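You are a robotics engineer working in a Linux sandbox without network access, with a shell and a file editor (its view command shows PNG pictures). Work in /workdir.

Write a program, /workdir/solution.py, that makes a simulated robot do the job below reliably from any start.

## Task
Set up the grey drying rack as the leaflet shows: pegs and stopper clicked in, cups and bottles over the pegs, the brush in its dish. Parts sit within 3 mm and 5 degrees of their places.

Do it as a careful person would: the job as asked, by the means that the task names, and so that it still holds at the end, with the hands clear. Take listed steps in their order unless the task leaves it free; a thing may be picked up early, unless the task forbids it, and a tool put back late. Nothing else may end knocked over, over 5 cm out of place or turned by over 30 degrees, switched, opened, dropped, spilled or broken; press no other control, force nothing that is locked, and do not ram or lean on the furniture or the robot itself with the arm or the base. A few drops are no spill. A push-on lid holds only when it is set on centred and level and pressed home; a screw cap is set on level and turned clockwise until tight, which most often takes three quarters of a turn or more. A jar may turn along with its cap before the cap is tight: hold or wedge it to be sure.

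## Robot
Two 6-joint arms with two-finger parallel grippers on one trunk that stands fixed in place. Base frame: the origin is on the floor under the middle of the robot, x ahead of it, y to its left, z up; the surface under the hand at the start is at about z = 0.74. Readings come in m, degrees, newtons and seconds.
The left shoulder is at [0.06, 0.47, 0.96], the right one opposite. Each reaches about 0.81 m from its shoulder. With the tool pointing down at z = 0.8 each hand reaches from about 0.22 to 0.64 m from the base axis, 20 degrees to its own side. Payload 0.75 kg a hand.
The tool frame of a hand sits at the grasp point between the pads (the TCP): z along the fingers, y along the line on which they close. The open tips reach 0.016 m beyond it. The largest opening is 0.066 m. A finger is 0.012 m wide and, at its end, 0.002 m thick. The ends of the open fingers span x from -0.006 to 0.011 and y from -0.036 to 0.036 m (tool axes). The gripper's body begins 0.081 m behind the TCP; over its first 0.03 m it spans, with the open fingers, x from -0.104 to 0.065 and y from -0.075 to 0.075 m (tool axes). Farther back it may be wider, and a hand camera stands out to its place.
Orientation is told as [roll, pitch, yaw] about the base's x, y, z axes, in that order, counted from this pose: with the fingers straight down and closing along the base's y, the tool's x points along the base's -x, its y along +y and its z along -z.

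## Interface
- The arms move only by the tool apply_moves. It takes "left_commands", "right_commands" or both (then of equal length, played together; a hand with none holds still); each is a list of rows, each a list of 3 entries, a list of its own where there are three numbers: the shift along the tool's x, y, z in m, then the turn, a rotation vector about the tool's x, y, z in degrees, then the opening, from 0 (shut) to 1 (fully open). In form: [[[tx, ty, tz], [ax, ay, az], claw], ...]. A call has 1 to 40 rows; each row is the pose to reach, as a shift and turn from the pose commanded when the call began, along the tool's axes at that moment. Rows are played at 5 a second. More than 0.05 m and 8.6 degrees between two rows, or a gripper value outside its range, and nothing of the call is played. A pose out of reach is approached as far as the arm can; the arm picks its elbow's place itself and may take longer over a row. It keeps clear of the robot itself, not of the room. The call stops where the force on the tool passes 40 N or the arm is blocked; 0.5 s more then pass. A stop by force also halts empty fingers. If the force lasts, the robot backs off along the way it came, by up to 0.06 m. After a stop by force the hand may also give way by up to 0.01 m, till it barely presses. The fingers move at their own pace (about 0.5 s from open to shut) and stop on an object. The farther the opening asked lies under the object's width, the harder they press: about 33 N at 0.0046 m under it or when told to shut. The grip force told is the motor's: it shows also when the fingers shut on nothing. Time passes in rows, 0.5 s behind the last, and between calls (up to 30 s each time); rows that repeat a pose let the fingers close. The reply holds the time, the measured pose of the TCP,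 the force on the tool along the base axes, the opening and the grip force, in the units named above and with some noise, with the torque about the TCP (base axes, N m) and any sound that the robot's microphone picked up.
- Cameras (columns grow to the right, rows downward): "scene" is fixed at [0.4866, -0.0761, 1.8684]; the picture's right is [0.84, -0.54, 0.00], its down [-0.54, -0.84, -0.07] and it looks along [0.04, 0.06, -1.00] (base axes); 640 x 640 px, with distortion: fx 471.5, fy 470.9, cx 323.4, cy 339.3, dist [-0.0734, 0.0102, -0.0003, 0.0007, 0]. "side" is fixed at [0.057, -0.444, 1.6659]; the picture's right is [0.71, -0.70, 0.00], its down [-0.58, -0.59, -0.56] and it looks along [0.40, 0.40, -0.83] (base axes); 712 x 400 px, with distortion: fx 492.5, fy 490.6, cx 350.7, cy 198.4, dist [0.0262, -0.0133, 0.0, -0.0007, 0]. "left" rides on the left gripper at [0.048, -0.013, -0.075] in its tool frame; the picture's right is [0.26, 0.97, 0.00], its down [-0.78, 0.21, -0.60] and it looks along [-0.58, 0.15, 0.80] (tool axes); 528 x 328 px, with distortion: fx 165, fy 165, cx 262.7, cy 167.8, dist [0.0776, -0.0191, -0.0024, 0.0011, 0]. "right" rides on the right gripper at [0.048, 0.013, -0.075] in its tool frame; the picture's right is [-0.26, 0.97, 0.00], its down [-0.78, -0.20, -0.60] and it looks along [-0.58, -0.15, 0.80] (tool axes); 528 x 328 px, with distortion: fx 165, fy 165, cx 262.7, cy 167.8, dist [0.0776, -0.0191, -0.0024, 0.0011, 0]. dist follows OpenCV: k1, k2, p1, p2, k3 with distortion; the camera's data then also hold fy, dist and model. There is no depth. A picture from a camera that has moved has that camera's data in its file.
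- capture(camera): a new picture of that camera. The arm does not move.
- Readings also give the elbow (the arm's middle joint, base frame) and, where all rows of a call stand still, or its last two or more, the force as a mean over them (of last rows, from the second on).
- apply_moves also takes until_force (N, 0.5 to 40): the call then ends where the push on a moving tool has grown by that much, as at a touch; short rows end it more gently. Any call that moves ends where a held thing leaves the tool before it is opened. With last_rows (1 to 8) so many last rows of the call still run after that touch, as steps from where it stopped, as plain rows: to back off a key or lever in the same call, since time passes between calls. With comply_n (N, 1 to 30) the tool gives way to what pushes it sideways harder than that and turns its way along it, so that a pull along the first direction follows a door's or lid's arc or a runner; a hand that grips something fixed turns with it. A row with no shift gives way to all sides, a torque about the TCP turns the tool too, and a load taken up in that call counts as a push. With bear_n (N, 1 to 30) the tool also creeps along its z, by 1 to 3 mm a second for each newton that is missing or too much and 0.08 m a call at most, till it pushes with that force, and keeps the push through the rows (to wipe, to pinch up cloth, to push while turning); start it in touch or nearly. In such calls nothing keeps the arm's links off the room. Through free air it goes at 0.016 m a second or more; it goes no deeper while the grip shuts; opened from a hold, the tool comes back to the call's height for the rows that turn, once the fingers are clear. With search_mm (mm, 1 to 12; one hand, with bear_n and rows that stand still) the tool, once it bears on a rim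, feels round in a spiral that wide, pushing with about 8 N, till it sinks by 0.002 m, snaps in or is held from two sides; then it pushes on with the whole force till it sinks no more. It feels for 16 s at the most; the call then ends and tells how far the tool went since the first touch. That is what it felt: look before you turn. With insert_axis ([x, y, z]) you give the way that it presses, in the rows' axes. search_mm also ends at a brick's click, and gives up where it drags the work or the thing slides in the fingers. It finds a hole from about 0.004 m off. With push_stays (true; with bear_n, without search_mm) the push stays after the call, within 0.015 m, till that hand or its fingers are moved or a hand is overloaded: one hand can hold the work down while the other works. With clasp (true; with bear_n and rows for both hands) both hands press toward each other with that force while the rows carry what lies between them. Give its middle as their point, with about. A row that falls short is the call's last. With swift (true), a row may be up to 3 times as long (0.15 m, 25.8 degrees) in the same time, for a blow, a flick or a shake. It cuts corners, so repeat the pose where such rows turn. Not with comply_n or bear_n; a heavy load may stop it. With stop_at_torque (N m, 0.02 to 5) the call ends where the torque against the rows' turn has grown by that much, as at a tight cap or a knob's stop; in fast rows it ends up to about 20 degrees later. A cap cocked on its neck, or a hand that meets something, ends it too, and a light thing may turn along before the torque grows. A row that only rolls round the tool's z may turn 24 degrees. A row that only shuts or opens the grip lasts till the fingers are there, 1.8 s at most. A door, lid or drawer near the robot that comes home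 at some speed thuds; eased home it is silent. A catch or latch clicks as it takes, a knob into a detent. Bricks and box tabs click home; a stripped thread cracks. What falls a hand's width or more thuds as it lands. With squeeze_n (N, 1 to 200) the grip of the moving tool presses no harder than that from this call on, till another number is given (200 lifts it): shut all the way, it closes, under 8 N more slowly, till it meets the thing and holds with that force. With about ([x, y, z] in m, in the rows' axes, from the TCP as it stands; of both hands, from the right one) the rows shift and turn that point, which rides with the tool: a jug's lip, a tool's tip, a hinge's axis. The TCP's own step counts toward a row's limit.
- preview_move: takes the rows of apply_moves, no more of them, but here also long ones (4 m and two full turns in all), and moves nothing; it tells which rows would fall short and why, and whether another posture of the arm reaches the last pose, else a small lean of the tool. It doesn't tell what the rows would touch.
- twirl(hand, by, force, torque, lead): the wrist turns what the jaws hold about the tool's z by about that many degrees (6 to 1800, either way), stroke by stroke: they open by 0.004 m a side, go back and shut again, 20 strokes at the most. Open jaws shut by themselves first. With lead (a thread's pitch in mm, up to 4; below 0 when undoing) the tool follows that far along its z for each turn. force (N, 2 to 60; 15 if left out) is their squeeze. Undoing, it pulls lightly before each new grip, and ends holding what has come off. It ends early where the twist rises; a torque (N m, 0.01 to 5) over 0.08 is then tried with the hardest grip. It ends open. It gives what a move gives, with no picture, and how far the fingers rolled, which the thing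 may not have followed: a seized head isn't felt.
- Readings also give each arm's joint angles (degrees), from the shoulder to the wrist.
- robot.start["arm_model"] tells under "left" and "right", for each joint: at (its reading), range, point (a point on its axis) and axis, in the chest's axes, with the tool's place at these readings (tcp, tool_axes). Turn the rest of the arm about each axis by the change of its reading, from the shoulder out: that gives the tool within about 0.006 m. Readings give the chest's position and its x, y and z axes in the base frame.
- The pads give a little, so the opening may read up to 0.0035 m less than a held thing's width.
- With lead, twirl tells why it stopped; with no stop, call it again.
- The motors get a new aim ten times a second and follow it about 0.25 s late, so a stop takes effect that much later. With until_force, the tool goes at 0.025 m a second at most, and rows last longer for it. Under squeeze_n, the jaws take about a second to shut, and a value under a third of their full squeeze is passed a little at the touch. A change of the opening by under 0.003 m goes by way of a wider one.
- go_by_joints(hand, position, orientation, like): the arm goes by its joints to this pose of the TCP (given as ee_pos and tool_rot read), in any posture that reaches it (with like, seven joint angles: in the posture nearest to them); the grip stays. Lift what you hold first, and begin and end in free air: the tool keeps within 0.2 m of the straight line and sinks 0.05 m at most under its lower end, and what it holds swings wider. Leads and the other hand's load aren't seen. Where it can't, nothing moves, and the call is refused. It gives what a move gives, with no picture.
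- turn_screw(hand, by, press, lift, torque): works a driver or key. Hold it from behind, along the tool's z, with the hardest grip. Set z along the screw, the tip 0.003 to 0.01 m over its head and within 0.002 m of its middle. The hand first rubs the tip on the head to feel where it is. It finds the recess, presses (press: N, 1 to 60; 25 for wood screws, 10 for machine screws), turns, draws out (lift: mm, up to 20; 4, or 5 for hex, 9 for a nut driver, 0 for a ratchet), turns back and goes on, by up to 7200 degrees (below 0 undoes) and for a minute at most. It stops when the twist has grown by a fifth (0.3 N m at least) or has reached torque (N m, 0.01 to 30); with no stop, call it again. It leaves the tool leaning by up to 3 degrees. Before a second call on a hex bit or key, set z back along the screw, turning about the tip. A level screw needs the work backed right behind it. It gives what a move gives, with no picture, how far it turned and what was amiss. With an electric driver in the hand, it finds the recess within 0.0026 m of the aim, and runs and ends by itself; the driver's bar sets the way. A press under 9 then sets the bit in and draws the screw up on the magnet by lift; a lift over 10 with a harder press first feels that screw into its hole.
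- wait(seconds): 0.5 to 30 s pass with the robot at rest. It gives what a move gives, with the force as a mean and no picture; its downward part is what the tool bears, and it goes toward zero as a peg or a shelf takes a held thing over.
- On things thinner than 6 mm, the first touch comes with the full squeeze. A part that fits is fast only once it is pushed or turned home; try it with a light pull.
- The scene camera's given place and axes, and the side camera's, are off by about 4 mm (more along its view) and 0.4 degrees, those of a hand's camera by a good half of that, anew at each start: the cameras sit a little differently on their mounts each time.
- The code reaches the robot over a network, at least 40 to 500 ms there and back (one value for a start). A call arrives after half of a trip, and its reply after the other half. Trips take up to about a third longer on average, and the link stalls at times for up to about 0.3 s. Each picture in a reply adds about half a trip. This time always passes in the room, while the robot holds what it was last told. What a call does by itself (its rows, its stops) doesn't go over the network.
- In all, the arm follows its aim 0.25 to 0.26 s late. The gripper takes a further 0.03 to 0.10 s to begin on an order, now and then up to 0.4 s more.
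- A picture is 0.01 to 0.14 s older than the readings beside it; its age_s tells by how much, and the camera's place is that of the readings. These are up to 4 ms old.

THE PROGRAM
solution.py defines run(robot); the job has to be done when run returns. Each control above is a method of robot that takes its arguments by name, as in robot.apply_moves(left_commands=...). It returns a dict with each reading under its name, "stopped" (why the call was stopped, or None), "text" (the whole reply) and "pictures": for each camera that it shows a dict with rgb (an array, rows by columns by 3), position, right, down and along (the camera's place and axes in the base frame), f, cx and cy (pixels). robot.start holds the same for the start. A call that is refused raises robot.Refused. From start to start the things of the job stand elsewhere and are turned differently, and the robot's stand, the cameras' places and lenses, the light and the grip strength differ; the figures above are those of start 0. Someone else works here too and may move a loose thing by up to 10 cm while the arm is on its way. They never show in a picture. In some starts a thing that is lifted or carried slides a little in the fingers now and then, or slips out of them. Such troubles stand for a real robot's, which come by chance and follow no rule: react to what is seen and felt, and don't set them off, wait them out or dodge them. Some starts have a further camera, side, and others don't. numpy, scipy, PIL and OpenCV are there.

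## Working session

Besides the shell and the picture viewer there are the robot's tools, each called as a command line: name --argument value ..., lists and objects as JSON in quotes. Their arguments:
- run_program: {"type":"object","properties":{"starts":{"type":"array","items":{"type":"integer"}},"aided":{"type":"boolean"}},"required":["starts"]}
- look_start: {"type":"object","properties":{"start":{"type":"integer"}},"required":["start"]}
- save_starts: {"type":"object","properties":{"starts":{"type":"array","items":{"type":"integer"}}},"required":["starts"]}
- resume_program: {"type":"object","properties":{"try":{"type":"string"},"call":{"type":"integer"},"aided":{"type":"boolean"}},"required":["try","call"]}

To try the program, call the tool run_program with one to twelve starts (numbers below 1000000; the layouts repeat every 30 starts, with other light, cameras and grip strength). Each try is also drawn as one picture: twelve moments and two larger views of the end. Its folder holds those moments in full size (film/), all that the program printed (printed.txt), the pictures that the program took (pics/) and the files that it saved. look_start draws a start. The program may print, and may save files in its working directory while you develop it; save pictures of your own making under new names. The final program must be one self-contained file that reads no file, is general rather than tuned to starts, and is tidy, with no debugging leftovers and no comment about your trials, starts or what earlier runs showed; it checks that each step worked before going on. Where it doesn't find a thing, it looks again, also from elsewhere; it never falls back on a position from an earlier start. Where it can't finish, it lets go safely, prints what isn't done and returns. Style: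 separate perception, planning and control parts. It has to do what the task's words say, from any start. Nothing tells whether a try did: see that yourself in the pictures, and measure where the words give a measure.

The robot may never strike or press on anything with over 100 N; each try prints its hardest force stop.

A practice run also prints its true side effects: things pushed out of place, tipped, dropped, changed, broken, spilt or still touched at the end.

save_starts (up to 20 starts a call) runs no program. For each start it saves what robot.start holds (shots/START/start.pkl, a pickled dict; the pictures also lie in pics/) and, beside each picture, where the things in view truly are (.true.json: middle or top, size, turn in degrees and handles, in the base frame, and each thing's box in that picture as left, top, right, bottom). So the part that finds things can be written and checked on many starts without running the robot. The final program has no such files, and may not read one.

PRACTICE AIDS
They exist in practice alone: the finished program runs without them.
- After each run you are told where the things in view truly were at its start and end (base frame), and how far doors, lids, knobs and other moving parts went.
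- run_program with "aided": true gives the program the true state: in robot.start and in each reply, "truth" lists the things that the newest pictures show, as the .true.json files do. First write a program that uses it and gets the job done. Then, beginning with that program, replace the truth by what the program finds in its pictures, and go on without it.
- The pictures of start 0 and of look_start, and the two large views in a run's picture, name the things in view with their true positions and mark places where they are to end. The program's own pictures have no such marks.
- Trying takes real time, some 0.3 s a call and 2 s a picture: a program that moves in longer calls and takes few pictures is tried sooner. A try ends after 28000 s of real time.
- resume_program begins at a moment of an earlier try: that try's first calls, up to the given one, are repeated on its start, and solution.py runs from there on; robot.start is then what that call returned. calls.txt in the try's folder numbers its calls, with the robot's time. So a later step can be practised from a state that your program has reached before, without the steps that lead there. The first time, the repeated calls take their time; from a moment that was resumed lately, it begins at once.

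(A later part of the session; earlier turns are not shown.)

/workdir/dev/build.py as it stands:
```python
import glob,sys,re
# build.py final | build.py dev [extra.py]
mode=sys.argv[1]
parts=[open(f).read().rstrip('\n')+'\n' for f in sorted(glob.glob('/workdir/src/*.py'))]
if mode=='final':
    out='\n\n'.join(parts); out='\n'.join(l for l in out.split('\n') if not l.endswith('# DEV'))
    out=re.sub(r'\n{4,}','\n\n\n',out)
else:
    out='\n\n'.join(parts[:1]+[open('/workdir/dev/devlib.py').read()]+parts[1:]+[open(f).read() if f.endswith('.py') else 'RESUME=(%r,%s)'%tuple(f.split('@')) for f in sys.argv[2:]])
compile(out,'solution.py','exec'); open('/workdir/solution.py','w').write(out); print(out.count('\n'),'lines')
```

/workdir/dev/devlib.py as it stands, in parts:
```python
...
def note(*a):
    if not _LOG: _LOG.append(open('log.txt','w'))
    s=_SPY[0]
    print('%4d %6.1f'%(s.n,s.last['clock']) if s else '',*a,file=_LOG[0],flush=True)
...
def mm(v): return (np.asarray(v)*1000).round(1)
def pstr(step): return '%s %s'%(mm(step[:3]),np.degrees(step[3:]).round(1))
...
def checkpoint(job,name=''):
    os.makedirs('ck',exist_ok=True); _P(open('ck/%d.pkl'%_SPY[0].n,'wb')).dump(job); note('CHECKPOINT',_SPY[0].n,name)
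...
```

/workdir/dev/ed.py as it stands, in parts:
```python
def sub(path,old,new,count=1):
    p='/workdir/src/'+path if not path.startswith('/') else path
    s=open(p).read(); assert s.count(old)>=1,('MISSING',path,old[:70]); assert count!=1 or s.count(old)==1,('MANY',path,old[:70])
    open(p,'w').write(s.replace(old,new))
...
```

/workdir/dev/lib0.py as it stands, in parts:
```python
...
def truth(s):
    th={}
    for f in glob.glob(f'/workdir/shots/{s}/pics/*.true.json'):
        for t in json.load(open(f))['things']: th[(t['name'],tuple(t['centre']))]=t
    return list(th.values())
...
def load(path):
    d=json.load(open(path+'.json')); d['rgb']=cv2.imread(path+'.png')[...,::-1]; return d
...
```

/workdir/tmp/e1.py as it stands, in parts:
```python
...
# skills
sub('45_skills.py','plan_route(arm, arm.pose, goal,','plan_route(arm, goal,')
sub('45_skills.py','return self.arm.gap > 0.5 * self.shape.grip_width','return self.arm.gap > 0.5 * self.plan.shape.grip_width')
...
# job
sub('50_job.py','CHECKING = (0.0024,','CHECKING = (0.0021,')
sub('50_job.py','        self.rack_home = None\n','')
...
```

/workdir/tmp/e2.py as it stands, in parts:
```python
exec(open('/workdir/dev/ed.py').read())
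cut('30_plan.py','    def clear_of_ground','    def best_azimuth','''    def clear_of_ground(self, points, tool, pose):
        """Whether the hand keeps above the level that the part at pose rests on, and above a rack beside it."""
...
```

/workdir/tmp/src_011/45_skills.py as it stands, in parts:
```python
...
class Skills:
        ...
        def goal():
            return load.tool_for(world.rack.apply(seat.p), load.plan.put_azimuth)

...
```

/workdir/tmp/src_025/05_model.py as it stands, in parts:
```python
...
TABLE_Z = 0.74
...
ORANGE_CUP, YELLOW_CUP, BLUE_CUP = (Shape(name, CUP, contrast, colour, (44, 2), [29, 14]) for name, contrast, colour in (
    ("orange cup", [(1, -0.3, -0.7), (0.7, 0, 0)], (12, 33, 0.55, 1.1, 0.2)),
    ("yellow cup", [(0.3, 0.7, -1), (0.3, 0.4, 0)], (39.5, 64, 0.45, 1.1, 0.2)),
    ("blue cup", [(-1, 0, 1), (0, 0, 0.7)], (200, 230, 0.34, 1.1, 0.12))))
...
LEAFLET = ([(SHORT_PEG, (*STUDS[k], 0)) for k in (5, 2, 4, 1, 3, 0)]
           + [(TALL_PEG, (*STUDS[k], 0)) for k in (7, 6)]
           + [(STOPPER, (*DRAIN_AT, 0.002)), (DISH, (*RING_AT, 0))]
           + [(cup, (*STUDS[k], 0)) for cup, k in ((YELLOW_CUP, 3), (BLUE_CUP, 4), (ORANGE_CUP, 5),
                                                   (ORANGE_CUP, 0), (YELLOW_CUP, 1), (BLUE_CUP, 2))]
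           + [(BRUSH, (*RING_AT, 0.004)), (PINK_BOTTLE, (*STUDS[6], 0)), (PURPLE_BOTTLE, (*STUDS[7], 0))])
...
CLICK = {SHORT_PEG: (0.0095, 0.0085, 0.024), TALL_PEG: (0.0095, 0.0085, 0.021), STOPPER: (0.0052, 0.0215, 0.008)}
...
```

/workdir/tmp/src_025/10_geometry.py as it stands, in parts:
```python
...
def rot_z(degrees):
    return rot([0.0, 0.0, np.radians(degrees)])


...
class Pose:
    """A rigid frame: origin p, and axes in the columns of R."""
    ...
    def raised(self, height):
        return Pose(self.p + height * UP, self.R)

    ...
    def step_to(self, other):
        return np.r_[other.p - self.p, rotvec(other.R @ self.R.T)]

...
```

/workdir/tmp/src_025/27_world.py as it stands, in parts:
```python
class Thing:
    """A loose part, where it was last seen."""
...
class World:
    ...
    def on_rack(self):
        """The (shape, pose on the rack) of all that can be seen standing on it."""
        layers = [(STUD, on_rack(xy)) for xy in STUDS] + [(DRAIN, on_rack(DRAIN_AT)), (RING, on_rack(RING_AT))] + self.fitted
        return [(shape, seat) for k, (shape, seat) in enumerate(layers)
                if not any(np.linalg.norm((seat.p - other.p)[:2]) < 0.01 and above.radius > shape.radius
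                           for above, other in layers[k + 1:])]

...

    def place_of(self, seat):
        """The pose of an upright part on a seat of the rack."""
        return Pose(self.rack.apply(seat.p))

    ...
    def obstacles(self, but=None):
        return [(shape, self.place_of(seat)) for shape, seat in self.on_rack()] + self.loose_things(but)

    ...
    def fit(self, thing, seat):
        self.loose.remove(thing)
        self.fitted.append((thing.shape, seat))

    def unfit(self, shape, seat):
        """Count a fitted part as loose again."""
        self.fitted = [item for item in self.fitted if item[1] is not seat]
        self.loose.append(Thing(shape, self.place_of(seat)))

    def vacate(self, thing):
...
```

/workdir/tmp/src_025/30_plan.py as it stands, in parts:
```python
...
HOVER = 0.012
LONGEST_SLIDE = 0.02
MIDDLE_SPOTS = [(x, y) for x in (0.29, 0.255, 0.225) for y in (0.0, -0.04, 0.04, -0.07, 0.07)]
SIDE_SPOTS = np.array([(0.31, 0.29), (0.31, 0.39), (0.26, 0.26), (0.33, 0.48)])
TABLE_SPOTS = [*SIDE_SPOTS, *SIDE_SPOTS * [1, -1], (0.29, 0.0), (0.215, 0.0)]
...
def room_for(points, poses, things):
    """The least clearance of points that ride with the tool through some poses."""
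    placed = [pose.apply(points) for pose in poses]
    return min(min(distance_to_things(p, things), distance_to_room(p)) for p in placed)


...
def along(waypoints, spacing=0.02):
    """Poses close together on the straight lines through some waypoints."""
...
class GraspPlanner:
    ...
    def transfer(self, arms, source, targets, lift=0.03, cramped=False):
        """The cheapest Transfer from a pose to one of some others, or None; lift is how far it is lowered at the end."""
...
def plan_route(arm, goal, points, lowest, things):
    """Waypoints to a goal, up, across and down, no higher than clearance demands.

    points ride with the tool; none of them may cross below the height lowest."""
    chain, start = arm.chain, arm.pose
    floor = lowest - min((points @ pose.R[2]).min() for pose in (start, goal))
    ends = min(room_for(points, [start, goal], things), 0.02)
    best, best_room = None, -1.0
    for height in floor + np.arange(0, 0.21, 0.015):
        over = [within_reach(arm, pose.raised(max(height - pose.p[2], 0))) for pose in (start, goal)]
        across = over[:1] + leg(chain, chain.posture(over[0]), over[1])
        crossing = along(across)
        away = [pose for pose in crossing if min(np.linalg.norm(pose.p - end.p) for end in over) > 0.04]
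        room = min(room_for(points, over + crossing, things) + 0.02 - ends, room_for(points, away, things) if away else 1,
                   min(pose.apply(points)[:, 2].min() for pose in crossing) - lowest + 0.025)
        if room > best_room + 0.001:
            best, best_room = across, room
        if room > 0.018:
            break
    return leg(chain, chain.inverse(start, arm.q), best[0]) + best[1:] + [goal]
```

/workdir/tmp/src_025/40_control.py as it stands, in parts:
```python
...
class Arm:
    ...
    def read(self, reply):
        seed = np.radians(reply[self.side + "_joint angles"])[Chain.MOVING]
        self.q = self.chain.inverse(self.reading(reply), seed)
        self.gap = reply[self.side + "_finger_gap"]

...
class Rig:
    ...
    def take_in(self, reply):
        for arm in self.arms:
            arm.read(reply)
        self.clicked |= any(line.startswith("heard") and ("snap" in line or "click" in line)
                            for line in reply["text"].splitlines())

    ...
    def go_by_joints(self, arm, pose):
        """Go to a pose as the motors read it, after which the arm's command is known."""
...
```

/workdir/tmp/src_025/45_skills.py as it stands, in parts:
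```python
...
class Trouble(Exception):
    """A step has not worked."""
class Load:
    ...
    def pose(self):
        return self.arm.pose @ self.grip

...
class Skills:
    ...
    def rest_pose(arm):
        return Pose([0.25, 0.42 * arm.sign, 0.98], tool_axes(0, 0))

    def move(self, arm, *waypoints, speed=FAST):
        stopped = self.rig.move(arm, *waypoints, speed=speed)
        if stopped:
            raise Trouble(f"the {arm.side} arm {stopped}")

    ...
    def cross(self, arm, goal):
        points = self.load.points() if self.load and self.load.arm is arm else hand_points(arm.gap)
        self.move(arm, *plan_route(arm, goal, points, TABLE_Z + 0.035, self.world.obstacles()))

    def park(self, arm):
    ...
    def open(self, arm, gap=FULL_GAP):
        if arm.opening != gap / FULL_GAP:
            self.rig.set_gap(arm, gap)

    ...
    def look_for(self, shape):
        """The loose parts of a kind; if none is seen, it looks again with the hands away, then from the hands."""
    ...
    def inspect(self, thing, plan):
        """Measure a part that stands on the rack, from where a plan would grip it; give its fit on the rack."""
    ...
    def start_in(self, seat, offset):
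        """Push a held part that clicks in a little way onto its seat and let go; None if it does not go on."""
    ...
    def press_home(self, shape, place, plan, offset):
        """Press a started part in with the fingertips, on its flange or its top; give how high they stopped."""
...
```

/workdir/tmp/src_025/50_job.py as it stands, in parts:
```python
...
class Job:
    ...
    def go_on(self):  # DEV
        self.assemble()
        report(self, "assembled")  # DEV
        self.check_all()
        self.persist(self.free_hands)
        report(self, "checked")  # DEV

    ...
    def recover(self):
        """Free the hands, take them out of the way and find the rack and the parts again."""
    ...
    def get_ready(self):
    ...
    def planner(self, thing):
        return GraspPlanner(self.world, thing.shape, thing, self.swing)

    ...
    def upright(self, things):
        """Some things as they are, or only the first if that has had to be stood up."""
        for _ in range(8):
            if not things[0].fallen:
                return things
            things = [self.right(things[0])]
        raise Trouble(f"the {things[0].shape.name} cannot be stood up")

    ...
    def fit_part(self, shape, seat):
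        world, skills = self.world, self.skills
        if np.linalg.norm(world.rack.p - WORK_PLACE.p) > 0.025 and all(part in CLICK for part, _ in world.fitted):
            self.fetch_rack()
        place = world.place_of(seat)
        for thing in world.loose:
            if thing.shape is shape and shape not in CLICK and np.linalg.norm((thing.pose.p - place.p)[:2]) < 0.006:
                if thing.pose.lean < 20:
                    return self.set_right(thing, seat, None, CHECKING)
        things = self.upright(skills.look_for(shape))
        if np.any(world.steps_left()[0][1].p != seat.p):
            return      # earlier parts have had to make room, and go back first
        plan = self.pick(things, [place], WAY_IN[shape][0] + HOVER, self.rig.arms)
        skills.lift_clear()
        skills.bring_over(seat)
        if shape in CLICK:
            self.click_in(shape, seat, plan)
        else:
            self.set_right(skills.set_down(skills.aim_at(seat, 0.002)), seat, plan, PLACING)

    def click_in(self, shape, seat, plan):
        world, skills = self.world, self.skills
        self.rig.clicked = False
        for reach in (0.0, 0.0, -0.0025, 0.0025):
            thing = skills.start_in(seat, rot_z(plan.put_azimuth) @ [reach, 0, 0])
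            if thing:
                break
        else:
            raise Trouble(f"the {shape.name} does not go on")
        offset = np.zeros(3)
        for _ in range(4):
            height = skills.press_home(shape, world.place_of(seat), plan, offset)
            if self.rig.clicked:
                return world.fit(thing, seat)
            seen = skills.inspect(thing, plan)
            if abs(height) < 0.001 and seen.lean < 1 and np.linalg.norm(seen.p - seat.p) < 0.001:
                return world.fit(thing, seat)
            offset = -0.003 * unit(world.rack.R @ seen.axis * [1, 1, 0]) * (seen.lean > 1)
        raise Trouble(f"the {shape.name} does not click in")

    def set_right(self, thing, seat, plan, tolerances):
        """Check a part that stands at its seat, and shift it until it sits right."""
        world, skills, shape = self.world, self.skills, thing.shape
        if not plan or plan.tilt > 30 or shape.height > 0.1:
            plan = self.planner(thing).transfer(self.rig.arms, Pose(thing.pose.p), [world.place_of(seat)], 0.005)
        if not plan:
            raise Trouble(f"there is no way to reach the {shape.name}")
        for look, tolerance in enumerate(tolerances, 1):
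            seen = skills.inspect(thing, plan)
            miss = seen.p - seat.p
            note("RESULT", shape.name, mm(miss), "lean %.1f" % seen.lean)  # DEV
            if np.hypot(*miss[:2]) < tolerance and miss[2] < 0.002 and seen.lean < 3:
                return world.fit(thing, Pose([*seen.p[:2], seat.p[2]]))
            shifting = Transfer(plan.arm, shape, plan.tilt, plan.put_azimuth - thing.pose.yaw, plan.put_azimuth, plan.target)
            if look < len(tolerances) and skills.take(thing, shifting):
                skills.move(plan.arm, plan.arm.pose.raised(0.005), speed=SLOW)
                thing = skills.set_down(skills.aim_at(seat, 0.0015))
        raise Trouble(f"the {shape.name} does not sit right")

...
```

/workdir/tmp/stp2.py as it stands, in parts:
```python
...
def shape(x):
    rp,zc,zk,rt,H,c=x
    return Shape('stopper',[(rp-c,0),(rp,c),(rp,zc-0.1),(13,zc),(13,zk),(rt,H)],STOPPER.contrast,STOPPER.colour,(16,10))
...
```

View /workdir/tmp/m.png

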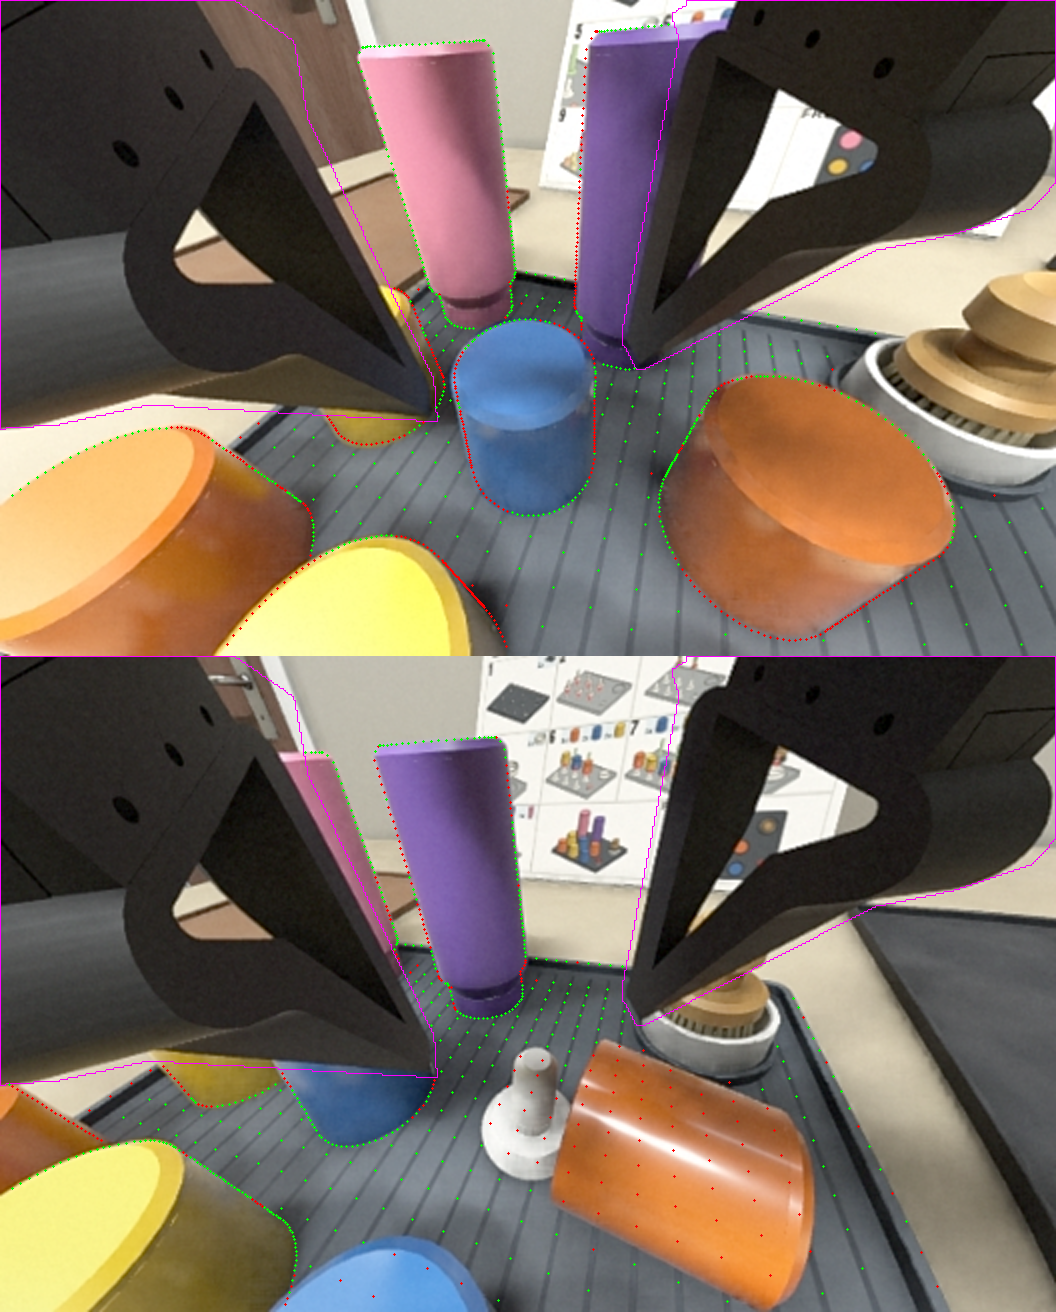

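```bash
cd /workdir; python - <<'E'
exec(open('/workdir/dev/ed.py').read())
sub('30_plan.py','''LONGEST_SLIDE = 0.02
''','''LONGEST_SLIDE = 0.02
DIP = 0.015                 # how far under its path a soft arm may pass
''')
sub('30_plan.py','''    points ride with the tool; none of them may cross below the height lowest."""
    chain, start = arm.chain, arm.pose
    floor = lowest - min((points @ pose.R[2]).min() for pose in (start, goal))
    ends = min(room_for(points, [start, goal], things), 0.02)
''','''    points ride with the tool; even if it dips, none of them may cross below the height lowest."""
    chain, start = arm.chain, arm.pose
    floor = lowest + DIP - min((points @ pose.R[2]).min() for pose in (start, goal))
    ends = np.clip(room_for(points, [start, goal], things), 0.006, 0.02)
''')
sub('30_plan.py','''        crossing = along(across)
        away = [pose for pose in crossing if min(np.linalg.norm(pose.p - end.p) for end in over) > 0.04]
        room = min(room_for(points, over + crossing, things) + 0.02 - ends, room_for(points, away, things) if away else 1,
''','''        crossing = [pose.raised(-DIP) for pose in over[:1] + along(across)]
        away = [pose for pose in crossing if min(np.linalg.norm(pose.p - end.p) for end in over) > 0.04]
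        room = min(room_for(points, crossing, things) + 0.02 - ends, room_for(points, away, things) if away else 1,
''')
sub('45_skills.py','''        self.move(arm, *plan_route(arm, goal, points, TABLE_Z + 0.035, self.world.obstacles()))
''','''        self.move(arm, *plan_route(arm, goal, points, TABLE_Z + 0.025, self.world.obstacles()))
        note("arrived", arm.side, pstr(goal.step_to(arm.pose)), "loaded" if self.load else "")  # DEV
''')
sub('27_world.py','''    def place_of(self, seat):''','''    def clicked_near(self, thing):
        """The (shape, pose on the rack) of the bare clicked parts that a loose thing lies close to."""
        return [(shape, seat) for shape, seat in self.on_rack() if shape in CLICK
                and np.linalg.norm((self.place_of(seat).p - thing.middle)[:2]) < 0.045 + thing.shape.height / 2]

    def place_of(self, seat):''')
sub('27_world.py','''        """Count a fitted part as loose again."""
        self.fitted = [item for item in self.fitted if item[1] is not seat]
        self.loose.append(Thing(shape, self.place_of(seat)))
''','''        """Count a fitted part as loose again; it is handed back."""
        self.fitted = [item for item in self.fitted if item[1] is not seat]
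        self.loose.append(Thing(shape, self.place_of(seat)))
        return self.loose[-1]
''')
E
grep -n "dismissed\|vacated" src/*.py | cut -c1-140
```

```text
src/27_world.py:23:        self.vacated = []       # parts as they stood before they were taken
src/27_world.py:24:        self.dismissed = []     # what seemed to be a part, but was not there at a closer look
src/27_world.py:86:            self.vacated.append(thing)
src/27_world.py:90:        self.dismissed.append(thing)
src/27_world.py:114:                    and all(apart(other) > 0.01 for other in self.dismissed if other.shape is thing.shape)
src/30_plan.py:186:        vacated = [thing.pose for thing in self.world.vacated[::-1] if thing.shape.radius >= self.shape.radius]
src/30_plan.py:187:        return [pose for pose in vacated if self.has_room(pose, 0.012)][:5] + self.free_spots(TABLE_SPOTS)
src/45_skills.py:152:            world.dismissed.clear()
```

```bash
cd /workdir; grep -n -A8 "def cover_before" src/*.py; python - <<'E'
exec(open('/workdir/dev/ed.py').read())
sub('50_job.py','''        things = self.upright(skills.look_for(shape))
        if np.any(''','''        things = skills.look_for(shape)
        knocked = world.clicked_near(things[0]) if things[0].fallen else []
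        things = self.upright(things)
        for item in knocked:
            self.check_click(*item)
        if np.any(''')
sub('50_job.py','''    def click_in(self, shape, seat, plan):
        world, skills = self.world, self.skills
        self.rig.clicked = False
        for reach in (0.0, 0.0, -0.0025, 0.0025):
            thing = skills.start_in(seat, rot_z(plan.put_azimuth) @ [reach, 0, 0])
            if thing:
                break
        else:
            raise Trouble(f"the {shape.name} does not go on")
        offset = np.zeros(3)
        for _ in range(4):
            height = skills.press_home(shape, world.place_of(seat), plan, offset)
            if self.rig.clicked:
                return world.fit(thing, seat)
            seen = skills.inspect(thing, plan)
''','''    def click_in(self, shape, seat, plan):
        self.rig.clicked = False
        for reach in (0.0, 0.0, -0.0025, 0.0025):
            thing = self.skills.start_in(seat, rot_z(plan.put_azimuth) @ [reach, 0, 0])
            if thing:
                return self.press_in(thing, seat, plan)
        raise Trouble(f"the {shape.name} does not go on")

    def press_in(self, thing, seat, plan):
        """Press a part that sits on its seat until it is heard to click or is seen to be home."""
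        world, skills, shape, offset = self.world, self.skills, thing.shape, np.zeros(3)
        for _ in range(4):
            thing.pose = world.place_of(seat)
            height = skills.press_home(shape, thing.pose, plan, offset)
            if self.rig.clicked:
                return world.fit(thing, seat)
            seen = skills.inspect(thing, plan)
''')
sub('50_job.py','''    def set_right(self, thing, seat, plan, tolerances):''','''    def check_click(self, shape, seat):
        """Look at a clicked part that may have been knocked, and press it in again if it has come loose."""
        thing = Thing(shape, self.world.place_of(seat))
        plan = self.planner(thing).transfer(self.rig.arms, thing.pose, [thing.pose], 0.005)
        note("CHECK CLICK", shape.name, mm(seat.p), bool(plan))  # DEV
        if not plan:
            return
        self.skills.open(plan.arm)
        seen = self.skills.inspect(thing, plan)
        if seen.lean > 3 or seen.p[2] - seat.p[2] > 0.0015:
            self.rig.clicked = False
            self.press_in(self.world.unfit(shape, seat), seat, plan)

    def set_right(self, thing, seat, plan, tolerances):''')
E
cat > tmp/ready.py <<'E'
def _do(self):
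    self.get_ready(); checkpoint(self,"ready")
Job.do=_do
E
python dev/build.py dev tmp/ready.py
```

```text
src/20_vision.py:223:def cover_before(view, pose, things):
src/20_vision.py-224-    """Mask of what may hide a thing at pose: nearer things, and the near wall of one that it stands in."""
src/20_vision.py-225-    away = lambda other: np.linalg.norm((other.p - view.pose.p)[:2])
src/20_vision.py-226-    around = lambda other: np.linalg.norm((other.p - pose.p)[:2]) < 0.015
src/20_vision.py-227-    image = cover_of(view, [(shape, other) for shape, other in things if away(other) < away(pose) and not around(other)])
src/20_vision.py-228-    for shape, other in things:
src/20_vision.py-229-        if shape in (DISH, RING) and around(other):
src/20_vision.py-230-            rings = [other.apply(circle(shape.radius - WALL - 0.001, shape.height + 0.001)),
src/20_vision.py-231-                     other.apply(circle(shape.radius, 0))]
2447 lines
```

resume_program --try "025_start441" --call 2

```text
start 441: the program crashed; ended at 4 s after 0 calls; force stops 0; side effects: none; picture: runs/027_start441/film.png
truly, at the start (base frame, m): grey drying rack middle [0.568, 0.01, 0.753], turned -93.0 degrees; yellow espresso cup middle [0.425, -0.334, 0.772], turned -93.0 degrees; blue espresso cup middle [0.42, -0.417, 0.772], turned -93.0 degrees; orange espresso cup middle [0.43, -0.251, 0.772], turned -93.0 degrees; orange espresso cup middle [0.515, -0.256, 0.772], turned -93.0 degrees; yellow espresso cup middle [0.511, -0.339, 0.772], turned -93.0 degrees; blue espresso cup middle [0.506, -0.422, 0.772], turned -93.0 degrees; pink drinking bottle middle [0.629, -0.406, 0.814], turned -93.0 degrees; purple drinking bottle middle [0.636, -0.286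, 0.814], turned -93.0 degrees; white brush dish middle [0.597, 0.255, 0.756], turned -90.0 degrees; round pot brush middle [0.591, 0.4, 0.777], turned -90.0 degrees; short white peg middle [0.441, 0.407, 0.766], turned -90.0 degrees; short white peg middle [0.441, 0.329, 0.766], turned -90.0 degrees; short white peg middle [0.442, 0.251, 0.766], turned -90.0 degrees; short white peg middle [0.513, 0.407, 0.766], turned -90.0 degrees; short white peg middle [0.513, 0.329, 0.766], turned -90.0 degrees
truly, at the end (base frame, m): grey drying rack middle [0.568, 0.01, 0.753], turned -93.0 degrees; yellow espresso cup middle [0.425, -0.334, 0.772], turned -93.0 degrees; blue espresso cup middle [0.42, -0.417, 0.772], turned -93.0 degrees; orange espresso cup middle [0.43, -0.251, 0.772], turned -93.0 degrees; orange espresso cup middle [0.515, -0.256, 0.772], turned -93.0 degrees; yellow espresso cup middle [0.511, -0.339, 0.772], turned -93.0 degrees; blue espresso cup middle [0.506, -0.422, 0.772], turned -93.0 degrees; pink drinking bottle middle [0.629, -0.406, 0.814], turned -93.0 degrees; purple drinking bottle middle [0.636, -0.286, 0.814], turned -93.0 degrees; white brush dish middle [0.597, 0.255, 0.756], turned -90.0 degrees; round pot brush middle [0.591, 0.4, 0.777], turned -90.0 degrees; short white peg middle [0.441, 0.407, 0.766], turned -90.0 degrees; short white peg middle [0.441, 0.329, 0.766], turned -90.0 degrees; short white peg middle [0.442, 0.251, 0.766], turned -90.0 degrees; short white peg middle [0.513, 0.407, 0.766], turned -90.0 degrees; short white peg middle [0.513, 0.329, 0.766], turned -90.0 degrees
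Traceback (most recent call last):
  File "solution.py", line 2435, in run
    job = Job(robot)
  File "solution.py", line 2158, in __init__
    self.rig, self.world = Rig(robot), World()
                           ~~~^^^^^^^
  File "solution.py", line 1619, in __init__
    self.left, self.right = self.arms = [Arm(robot.start, side) for side in ("left", "right")]
                                         ~~~^^^^^^^^^^^^^^^^^^^
  File "solution.py", line 1553, in __init__
    mount = self.reading(start).inverse() @ stated_pose(start["pictures"][side])
                                                        ~~~~~~~~~~~~~~~~~^^^^^^
KeyError: 'left'
```

resume_program --try "025_start441" --call 0

```text
refused: call: 1 to 727 in that try
```

```bash
cd /workdir; ls runs/025_start441/pics | head -8; cat > tmp/ready.py <<'E'
_spy0=spy
def spy(robot):
    s=_spy0(robot); st=dict(robot.start); s0=pickle.load(open('/workdir/shots/21/start.pkl','rb'))
    st['pictures']={c:robot.capture(camera=c)['pictures'][c] for c in ('left','right')}
    st.setdefault('arm_model',s0['arm_model']); s.start=st
    return s
def _do(self):
    self.get_ready(); checkpoint(self,"ready")
Job.do=_do
E
python dev/build.py dev tmp/ready.py
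```

```text
000_left.json
000_left.png
000_right.json
000_right.png
000_scene.json
000_scene.png
000_side.json
000_side.png
2453 lines
```

resume_program --try "025_start441" --call 2

```text
start 441: the program ran to its end; ended at 72 s after 46 calls; force stops 0; side effects: none; picture: runs/028_start441/film.png
truly, at the start (base frame, m): grey drying rack middle [0.568, 0.01, 0.753], turned -93.0 degrees; yellow espresso cup middle [0.425, -0.334, 0.772], turned -93.0 degrees; blue espresso cup middle [0.42, -0.417, 0.772], turned -93.0 degrees; orange espresso cup middle [0.43, -0.251, 0.772], turned -93.0 degrees; orange espresso cup middle [0.515, -0.256, 0.772], turned -93.0 degrees; yellow espresso cup middle [0.511, -0.339, 0.772], turned -93.0 degrees; blue espresso cup middle [0.506, -0.422, 0.772], turned -93.0 degrees; pink drinking bottle middle [0.629, -0.406, 0.814], turned -93.0 degrees; purple drinking bottle middle [0.636, -0.286, 0.814], turned -93.0 degrees; white brush dish middle [0.597, 0.255, 0.756], turned -90.0 degrees; round pot brush middle [0.591, 0.4, 0.777], turned -90.0 degrees; short white peg middle [0.441, 0.407, 0.766], turned -90.0 degrees; short white peg middle [0.441, 0.329, 0.766], turned -90.0 degrees; short white peg middle [0.442, 0.251, 0.766], turned -90.0 degrees; short white peg middle [0.513, 0.407, 0.766], turned -90.0 degrees; short white peg middle [0.513, 0.329, 0.766], turned -90.0 degrees
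truly, at the end (base frame, m): grey drying rack middle [0.568, 0.01, 0.753], turned -93.0 degrees; yellow espresso cup middle [0.425, -0.334, 0.772], turned -93.0 degrees; blue espresso cup middle [0.42, -0.417, 0.772], turned -93.0 degrees; orange espresso cup middle [0.43, -0.251, 0.772], turned -93.0 degrees; orange espresso cup middle [0.515, -0.256, 0.772], turned -93.0 degrees; yellow espresso cup middle [0.511, -0.339, 0.772], turned -93.0 degrees; blue espresso cup middle [0.506, -0.422, 0.772], turned -93.0 degrees; pink drinking bottle middle [0.629, -0.406, 0.814], turned -93.0 degrees; purple drinking bottle middle [0.636, -0.286, 0.814], turned -93.0 degrees; white brush dish middle [0.597, 0.255, 0.756], turned -90.0 degrees; round pot brush middle [0.591, 0.4, 0.777], turned -90.0 degrees; short white peg middle [0.441, 0.407, 0.766], turned -90.0 degrees; short white peg middle [0.441, 0.329, 0.766], turned -90.0 degrees; short white peg middle [0.442, 0.251, 0.766], turned -90.0 degrees; short white peg middle [0.513, 0.407, 0.766], turned -90.0 degrees; short white peg middle [0.513, 0.329, 0.766], turned -90.0 degrees
```

```bash
cd /workdir; ls runs/028_start441/ck; grep arrived runs/028_start441/log.txt | cut -c1-80; cat > tmp/knock.py <<'E'
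def _do(self):
    w,rig=self.world,self.rig
    rig.take_in(_SPY[0].start)
    for arm in rig.arms: rig.go_by_joints(arm,self.skills.rest_pose(arm))
    w.vacated=[t for t in w.loose if t.pose.p[1]<0]; w.loose=[]
    w.rack=Pose([0.393,0.002,w.rack.p[2]],rot_z(4))
    w.fitted=[(s,Pose(p)) for s,p in LEAFLET if not (s is ORANGE_CUP and p[1]<0)]
    self.recover()
    self.go_on()
Job.do=_do
E
python dev/build.py dev tmp/knock.py 028_start441@46
```

```text
44.pkl
   5    8.8 arrived left [-0.5 -0.7 -1.2] [ 0.1 -0.5 -0.3] 
   7   12.5 arrived left [-0.7  0.8  1.2] [0.1 0.2 0.1] 
   9   15.7 arrived left [ 1.1  1.  -2. ] [0.3 0.2 0.1] 
  11   18.8 arrived left [-0.1 -2.6  2.4] [-0.4 -0.1  0. ] 
  13   22.0 arrived left [-0.7  0.5 -0.1] [ 0. -0.  0.] 
  15   24.5 arrived left [-1.7 -2.   0.6] [ 0.3 -0.1 -0.4] 
  17   27.5 arrived left [ 1.5  2.8 -0.2] [0.1 0.1 0.2] 
  19   30.8 arrived left [ 1.6 -2.7  3.7] [-0.4 -0.2 -0.1] 
  21   34.0 arrived left [-0.1  1.8  0.5] [ 0.4  0.6 -0.1] 
  23   39.7 arrived left [0.9 1.1 7.1] [-0.5 -1.8 -0. ] 
  25   42.2 arrived right [ 0.3 -1.8  3.5] [ 0.  -0.3  0. ] 
  27   45.9 arrived right [-0.6  1.9 -1. ] [-0.1  0.2  0. ] 
  29   48.6 arrived right [ 0.1 -0.7 -0.8] [-0.1  0.1 -0.1] 
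  31   51.8 arrived right [-0.3  0.2  3. ] [0.4 0.2 0.3] 
  33   55.0 arrived right [-0.2 -0.5 -0.4] [-0.   0.1 -0.3] 
  35   57.5 arrived right [-0.8  0.4  0.3] [-0.2 -0.   0.2] 
  37   60.5 arrived right [ 0.6 -1.5  0.5] [-0.3 -0.  -0.4] 
  39   63.8 arrived right [3.4 3.6 2.3] [ 0.6 -0.4  0.1] 
  41   66.8 arrived right [ 0.6 -1.5 -0.1] [-0.4  0.4  0. ] 
  43   72.2 arrived right [-0.4 -0.4  5.6] [ 0.4 -1.6  0.1] 
2456 lines
```

resume_program --try "025_start441" --call 644 --aided true

```text
start 441: the program crashed; ended at 953 s after 0 calls; force stops 0; side effects: none; picture: runs/029_start441/film.png
truly, at the start (base frame, m): grey drying rack middle [0.568, 0.01, 0.753], turned -93.0 degrees; yellow espresso cup middle [0.425, -0.334, 0.772], turned -93.0 degrees; blue espresso cup middle [0.42, -0.417, 0.772], turned -93.0 degrees; orange espresso cup middle [0.43, -0.251, 0.772], turned -93.0 degrees; orange espresso cup middle [0.515, -0.256, 0.772], turned -93.0 degrees; yellow espresso cup middle [0.511, -0.339, 0.772], turned -93.0 degrees; blue espresso cup middle [0.506, -0.422, 0.772], turned -93.0 degrees; pink drinking bottle middle [0.629, -0.406, 0.814], turned -93.0 degrees; purple drinking bottle middle [0.636, -0.286, 0.814], turned -93.0 degrees; white brush dish middle [0.597, 0.255, 0.756], turned -90.0 degrees; round pot brush middle [0.591, 0.4, 0.777], turned -90.0 degrees; short white peg middle [0.441, 0.407, 0.766], turned -90.0 degrees; short white peg middle [0.441, 0.329, 0.766], turned -90.0 degrees; short white peg middle [0.442, 0.251, 0.766], turned -90.0 degrees; short white peg middle [0.513, 0.407, 0.766], turned -90.0 degrees; short white peg middle [0.513, 0.329, 0.766], turned -90.0 degrees
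truly, at the end (base frame, m): grey drying rack middle [0.393, 0.002, 0.753], turned -86.0 degrees; yellow espresso cup middle [0.381, 0.122, 0.782], turned -82.0 degrees; blue espresso cup middle [0.388, 0.041, 0.782], turned -44.0 degrees; orange espresso cup middle [0.388, -0.093, 0.78], turned 4.0 degrees; orange espresso cup middle [0.301, 0.116, 0.782], turned -80.0 degrees; yellow espresso cup middle [0.306, 0.034, 0.782], turned -81.0 degrees; blue espresso cup middle [0.312, -0.048, 0.782], turned -41.0 degrees; pink drinking bottle middle [0.467, 0.124, 0.824], turned -74.0 degrees; purple drinking bottle middle [0.473, 0.022, 0.824], turned -60.0 degrees; white brush dish middle [0.476, -0.107, 0.766], turned -157.0 degrees; round pot brush middle [0.476, -0.107, 0.791], turned -169.0 degrees; short white peg middle [0.394, -0.044, 0.778], turned -137.0 degrees; red drain stopper middle [0.342, -0.124, 0.767], turned -141.0 degrees; black ware tray middle [0.533, -0.34, 0.746], turned -93.0 degrees; brown peg tray middle [0.551, 0.33, 0.746], turned -90.0 degrees; black post middle [0.4, -0.755, 0.768], turned -90.0 degrees
Traceback (most recent call last):
  File "solution.py", line 2436, in run
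    job = resumed(job)  # DEV
  File "solution.py", line 74, in resumed
    return _U(open('/workdir/runs/%s/ck/%d.pkl'%RESUME,'rb')).load()
              ~~~~^^^^^^^^^^^^^^^^^^^^^^^^^^^^^^^^^^^^^^^^^^
FileNotFoundError: [Errno 2] No such file or directory: '/workdir/runs/028_start441/ck/46.pkl'
```

```bash
cd /workdir; python dev/build.py dev tmp/knock.py 028_start441@44
```

```text
2456 lines
```

resume_program --try "025_start441" --call 644 --aided true

```text
start 441: the program ran to its end; ended at 1138 s after 91 calls; force stops 0; side effects: none; picture: runs/030_start441/film.png
truly, at the start (base frame, m): grey drying rack middle [0.568, 0.01, 0.753], turned -93.0 degrees; yellow espresso cup middle [0.425, -0.334, 0.772], turned -93.0 degrees; blue espresso cup middle [0.42, -0.417, 0.772], turned -93.0 degrees; orange espresso cup middle [0.43, -0.251, 0.772], turned -93.0 degrees; orange espresso cup middle [0.515, -0.256, 0.772], turned -93.0 degrees; yellow espresso cup middle [0.511, -0.339, 0.772], turned -93.0 degrees; blue espresso cup middle [0.506, -0.422, 0.772], turned -93.0 degrees; pink drinking bottle middle [0.629, -0.406, 0.814], turned -93.0 degrees; purple drinking bottle middle [0.636, -0.286, 0.814], turned -93.0 degrees; white brush dish middle [0.597, 0.255, 0.756], turned -90.0 degrees; round pot brush middle [0.591, 0.4, 0.777], turned -90.0 degrees; short white peg middle [0.441, 0.407, 0.766], turned -90.0 degrees; short white peg middle [0.441, 0.329, 0.766], turned -90.0 degrees; short white peg middle [0.442, 0.251, 0.766], turned -90.0 degrees; short white peg middle [0.513, 0.407, 0.766], turned -90.0 degrees; short white peg middle [0.513, 0.329, 0.766], turned -90.0 degrees
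truly, at the end (base frame, m): grey drying rack middle [0.393, 0.002, 0.753], turned -86.0 degrees; yellow espresso cup middle [0.381, 0.122, 0.782], turned -82.0 degrees; blue espresso cup middle [0.388, 0.041, 0.782], turned -44.0 degrees; orange espresso cup middle [0.394, -0.042, 0.782], turned 116.0 degrees; orange espresso cup middle [0.301, 0.116, 0.782], turned -80.0 degrees; yellow espresso cup middle [0.306, 0.034, 0.782], turned -81.0 degrees; blue espresso cup middle [0.312, -0.048, 0.782], turned -41.0 degrees; pink drinking bottle middle [0.467, 0.124, 0.824], turned -74.0 degrees; purple drinking bottle middle [0.473, 0.022, 0.824], turned -60.0 degrees; white brush dish middle [0.476, -0.107, 0.766], turned -157.0 degrees; round pot brush middle [0.476, -0.107, 0.791], turned -169.0 degrees; red drain stopper middle [0.342, -0.124, 0.767], turned -141.0 degrees; black ware tray middle [0.533, -0.34, 0.746], turned -93.0 degrees; brown peg tray middle [0.551, 0.33, 0.746], turned -90.0 degrees; black post middle [0.4, -0.755, 0.768], turned -90.0 degrees
```

```bash
cd /workdir; cut -c1-210 runs/030_start441/log.txt; python - <<'E'
import json
for l in open('/workdir/runs/030_start441/truth.jsonl'):
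    n,t=json.loads(l)
    p=[(x['centre'],x['tilt']) for x in t if 'peg' in x['name'] and abs(x['centre'][1]+0.043)<0.01 and x['centre'][0]>0.37]
    if p: print(n,p)
E
```

```text
  47  954.7 rack located [(array([394.6,   4.8, 753.5]), 4.4, 0.88), (array([394.6,   4.8, 753.5]), 4.4, 0.87)]
  47  954.7 CHECKPOINT 47 step 18
  48  954.7 PLAN orange cup [397.1 -88.8 753.5] right 20 49 37 cost 0.2
  49  960.5 arrived right [-0.9 -0.3  0.6] [ 0.1 -0.1  0. ] 
  50  960.5 take orange cup [1.1 0.9 0.2] [-0.  0.  0.] 0.20 25
  50  960.5 or [393.2 -62.  781. ] lean 93 to -95 rating 0.97 support 1.00
  51  962.6 arrived right [-0.5  1.8  2.7] [ 0.1 -0.3  0.3] 
  52  962.6 take orange cup [ 0.9  0.  -1. ] [-0.6  0.1 -0.4] 1.00 107
  52  962.6 or [394.2 -62.  779.8] lean 92 to -95 rating 0.99 support 1.00
  53  965.8 arrived right [-0.1 -0.2  1.7] [0.2 0.1 0.2] 
  54  965.8 take orange cup [ 0.3 -0.6  0.7] [ 0.3  0.2 -0.1] 0.94 92
  54  965.8 or [394.2 -62.6 780.8] lean 93 to -95 rating 1.00 support 0.94
  54  965.8 CARRY orange cup [394.2 -62.6 780.9] lean 93 to -95 right -60 165 -165 [ 498.7 -324.5  771.7] lean 93 cost 15.4
  56  979.2 arrived right [ 0.7 -1.4  1.5] [-0.1 -0.4 -0.2] 
  57  979.2 take orange cup [-1.7  0.8  0.2] [ 1.1 -0.1  0.8] 1.00 108
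  61  985.1 take orange cup [-0.1 -0.4  0.2] [ 0.1  0.  -0.1] 0.95 144
  62  986.1 at grasp [-0.3  0.1 -0.1] [-0.2 -0.2  0.1]
  63  987.8 gap 50.0 expected 50.5 [ 0.4  1.  -0. ] [-0.2 -0.4 -0.1]
  65  994.3 arrived right [ 0.2 -0.4  1. ] [-0.2 -0.4  0. ] loaded
  66  994.3 held [-0.6  0.5  0.5] [-0.1 -0.1 -0.3] 1.00 119 gap 49.9
  68  997.1 set down [ 1.7 -0.2  1.3] [ 0.1 -0.1  0.1] [-17.7, 0.6, 2.8]
  69  998.3 released [ 2.  -0.2  1.1] [ 0.  -0.1 -0. ]
  71 1007.3 arrived right [1.8 0.1 5. ] [ 0.1 -0.7 -0. ] 
  72 1007.3 take orange cup [ 7.2  6.1 -2.4] [ 1.1 -0.3 -0.6] 0.99 101
  72 1007.3 or [ 505.9 -318.2  768.9] lean 93 to -30 rating 1.07 support 0.99
  73 1010.5 arrived right [-0.4 -0.3  1.9] [ 0.2 -0.4  0.2] 
  74 1010.5 take orange cup [-0.6 -0.1  0.5] [-0.2 -0.4 -0.1] 1.00 108
  74 1010.5 or [ 505.4 -318.3  769.7] lean 93 to -30 rating 1.07 support 1.00
  74 1010.5 CARRY orange cup [ 505.4 -318.3  769.3] lean 92 to -30 right 60 15 80 [ 437.1 -333.4  744. ] lean 0 cost 9.1
  76 1016.2 arrived right [-0.4 -1.8  0.4] [-0.6 -0.2  0.2] 
  77 1016.2 take orange cup [ 0.  -1.1 -2.9] [ 1.6 -0.2  0.2] 0.88 106
  80 1021.0 take orange cup [0.1 0.2 0.9] [-0.   0.7  0.1] 0.95 165
  82 1023.0 at grasp [0.2 1.3 0.7] [ 0.1 -0.1  0.1]
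  83 1024.2 gap 50.2 expected 50.5 [-0.3  1.3  0.5] [0.3 0.  0.4]
  85 1032.6 arrived right [-0.7 -0.3  1.4] [-0.2  0.   0.4] loaded
  86 1032.6 held [ 0.5 -0.5 -1.2] [-0.3 -0.1  0. ] 0.93 130 gap 50.2
  87 1034.5 set down [ 1.4 -0.3  2.1] [-0.3 -0.3 -0.1] [-2.3, -0.6, 4.5]
  88 1035.7 released [ 1.3 -0.2  1.7] [-0.3 -0.6 -0. ]
  89 1037.8 PLAN orange cup [ 437.1 -333.4  744. ] right 20 20 37 cost 0.1
  90 1042.3 arrived right [1.1 1.5 3. ] [ 0.1 -0.6 -0.1] 
  91 1042.3 take orange cup [ 2.7 -0.9 -1.9] [-0. -0. -0.] 1.00 126
  94 1046.4 take orange cup [-0.1  0.3 -0.2] [-0.  0. -0.] 1.00 158
  95 1047.6 at grasp [ 0.1  0.6 -1. ] [ 0.1  0.  -0.1]
  96 1048.8 gap 50.5 expected 50.5 [ 1.2  0.4 -0.7] [-0.1 -0.2  0.1]
  98 1054.7 arrived right [-0.3  1.   3. ] [ 0.  -0.1  0. ] loaded
  99 1054.7 held [ 0.6 -0.  -0.2] [ 0.3 -0.2 -0. ] 0.99 132 gap 50.5
  99 1054.7 rack seen [2.3 0.3 0.7] [0.  0.  0.2] 0.88 296
 101 1057.1 held [ 0.1 -0.  -0.1] [-0.5 -0.4 -0. ] 1.00 132 gap 50.5
 101 1057.1 rack seen [-1.6  0.2  0.7] [ 0.1  0.1 -0. ] 0.92 344
 104 1060.6 set down [ 0.3 -0.4  0.7] [ 0.  -0.   0.2] [3.0, 5.7, -4.5]
 105 1061.8 released [-0.7 -0.5  0.7] [-0.1  0.1  0.2]
 107 1063.5 rack seen [ 0.2 -0.2  0.6] [ 0.   0.1 -0.1] 0.93 504
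 107 1063.5 inspect orange cup [ 0.6 -0.2 -0. ] [-0.  0.  0.] 0.99 | free [ 0.6 -0.2 -0.2] [-0.2  0.3 -0. ] 1.00
 107 1063.5 RESULT orange cup [ 0.6 -0.3 -0. ] lean 0.1
 108 1068.5 arrived right [1.6 1.7 5.3] [ 0.3 -1.9 -0. ] 
 109 1068.5 TRUTH assembled rack [393.   2.] 4.0 | yel[-0.6  0.5] blu[0.7 1.3] ora[0.9 0. ] ora[1.2 0.1] yel[ 0.4 -0. ] blu[ 0.7 -0.2] pin[1.3 1.5] pur[ 0.2 -0.6] whi[1.2 0.5] rou[1.2 0.5] red[ 0.3 -0.1] bla[  
 109 1068.5 CHECKPOINT 109 step 18
 110 1072.8 arrived left [ 1.  -0.2  3.6] [-0.3 -0.   0. ] 
 111 1072.8 rack seen [-0.2 -0.3  0.1] [-0.   0.   0.1] 0.87 436
 111 1072.8 inspect yellow cup [-0.8 -0.5 -0.1] [ 0. -0. -0.] 1.00 | free [-0.7 -0.5 -0.3] [ 0.2  0.3 -0. ] 1.00
 111 1072.8 RESULT yellow cup [-0.8 -0.4 -0.1] lean 0.0
 111 1072.8 CHECKPOINT 111 step 18
 112 1078.4 arrived left [1.4 1.  5.8] [-0.4 -1.8 -0.1] 
 113 1083.6 arrived right [-2.8 -0.7 -0.2] [-0.3  0.4 -0. ] 
 114 1083.6 rack seen [0.5 0.6 0.9] [ 0.2  0.1 -0. ] 0.88 612
 114 1083.6 inspect blue cup [-0.1  0.6 -0. ] [-0. -0.  0.] 0.92 | free [-0.1  0.5 -0.2] [-0.5  0.2  0. ] 0.92
 114 1083.6 RESULT blue cup [-0.1  0.6 -0. ] lean 0.2
 114 1083.6 CHECKPOINT 114 step 18
 115 1089.3 arrived right [ 1.1 -0.   6.2] [ 0.3 -1.6 -0. ] 
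 116 1093.2 arrived left [ 0.8 -1.2  3.1] [-0.6 -0.3 -0.2] 
 117 1093.2 rack seen [-0.3  0.4 -0.1] [ 0. -0.  0.] 0.92 348
 117 1093.2 inspect orange cup [ 1.4  0.5 -0.1] [ 0. -0.  0.] 0.98 | free [ 1.5  0.5 -0.2] [ 0.2 -0.  -0. ] 0.98
 117 1093.2 RESULT orange cup [ 1.4  0.3 -0.1] lean 0.0
 117 1093.2 CHECKPOINT 117 step 18
 118 1097.5 arrived left [-3.6 -1.2  4.3] [-0.2 -1.1 -0. ] 
 119 1102.5 arrived right [-0.2 -0.4  2.3] [-0.1  0.2 -0.2] 
 120 1102.5 rack seen [0.  0.4 1. ] [0.2 0.  0.2] 0.92 491
 120 1102.5 inspect yellow cup [0.1 0.7 0.1] [-0. -0.  0.] 0.94 | free [0.2 0.6 0.2] [-0.3 -0.2 -0. ] 0.92
 120 1102.5 RESULT yellow cup [0.2 0.7 0.1] lean 0.2
 120 1102.5 CHECKPOINT 120 step 18
 121 1105.3 arrived right [-0.   0.1  4.2] [ 0.3 -0.1  0.2] 
 122 1105.3 rack seen [-0.3 -0.3  0.8] [ 0.1  0.  -0.2] 0.98 473
 122 1105.3 inspect blue cup [-0.  -0.5 -0.1] [-0. -0. -0.] 0.96 | free [ 0.1 -0.5  0.1] [ 0.3 -0.5  0. ] 0.95
 122 1105.3 RESULT blue cup [-0.  -0.5 -0.1] lean 0.1
 122 1105.3 CHECKPOINT 122 step 18
 123 1108.7 arrived right [-2.  -1.1  4.1] [ 0.2 -0.1  0.1] 
 124 1108.7 rack seen [ 0.5 -1.4 -0.4] [-0.  0. -0.] 0.99 296
 124 1108.7 inspect brush [-0.1 -0.   0. ] [0. 0. 0.] 0.95 | free [-0.5 -0.   0.8] [ 0.5 -0.3  0. ] 0.96
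 124 1108.7 RESULT brush [-0.1 -0.   0. ] lean 0.0
 124 1108.7 CHECKPOINT 124 step 18
 125 1113.5 arrived right [-0.  -0.8  5.7] [ 0.4 -1.9  0.1] 
 126 1117.8 arrived left [-0.4 -0.   3.7] [-0.3 -0.4  0.3] 
 127 1117.8 rack seen [-0.2 -0.6  0.5] [-0.  0. -0.] 0.92 300
 127 1117.8 inspect pink bottle [ 1.   0.4 -0. ] [-0. -0. -0.] 0.98 | free [1.3 0.3 0.1] [-0.2 -0.3  0. ] 0.98
 127 1117.8 RESULT pink bottle [ 1.1  0.3 -0. ] lean 0.0
 127 1117.8 CHECKPOINT 127 step 18
 128 1122.5 arrived left [-0.5 -0.3  5.4] [-0.5 -1.6  0.2] 
 129 1127.8 arrived right [-1.6 -1.6  1.8] [ 0.2 -0.1 -0. ] 
 130 1127.8 rack seen [0.8 0.9 0.7] [ 0. -0.  0.] 0.92 199
 130 1127.8 inspect purple bottle [-0.1 -1.4 -0.1] [ 0. -0.  0.] 0.99 | free [-0.  -1.2  0.1] [ 0.3 -0.3 -0. ] 0.99
 130 1127.8 RESULT purple bottle [-0.2 -1.3 -0.1] lean 0.0
 130 1127.8 CHECKPOINT 130 step 18
 131 1131.6 arrived right [0.  1.2 2.8] [ 0.2  0.  -0. ] 
 132 1131.6 rack seen [-1.   0.2  0.4] [ 0.  0. -0.] 0.93 503
 132 1131.6 inspect orange cup [ 0.  -0.  -0.1] [ 0. -0.  0.] 0.99 | free [ 0.1 -0.  -0.2] [-0.  0.  0.] 0.99
 132 1131.6 RESULT orange cup [ 0.6 -0.3 -0.1] lean 0.0
 134 1137.7 arrived right [-1.1  1.   6.5] [ 0.4 -1.8  0.1] 
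 135 1137.7 TRUTH checked rack [393.   2.] 4.0 | yel[-0.6  0.5] blu[0.7 1.3] ora[0.9 0. ] ora[1.2 0.1] yel[ 0.4 -0. ] blu[ 0.7 -0.2] pin[1.3 1.5] pur[ 0.2 -0.6] whi[1.2 0.5] rou[1.2 0.5] red[ 0.3 -0.1] bla[  41
47 [([0.394, -0.044, 0.778], 7)]
48 [([0.394, -0.044, 0.778], 7)]
50 [([0.394, -0.044, 0.778], 7)]
52 [([0.394, -0.044, 0.778], 7)]
54 [([0.394, -0.044, 0.778], 7)]
57 [([0.394, -0.044, 0.778], 7)]
61 [([0.394, -0.044, 0.778], 7)]
66 [([0.394, -0.044, 0.778], 7)]
72 [([0.394, -0.044, 0.778], 7)]
74 [([0.394, -0.044, 0.778], 7)]
77 [([0.394, -0.044, 0.778], 7)]
80 [([0.394, -0.044, 0.778], 7)]
86 [([0.394, -0.044, 0.778], 7)]
91 [([0.394, -0.044, 0.778], 7)]
94 [([0.394, -0.044, 0.778], 7)]
99 [([0.394, -0.044, 0.778], 7)]
101 [([0.394, -0.044, 0.778], 7)]
107 [([0.394, -0.044, 0.778], 7)]
```

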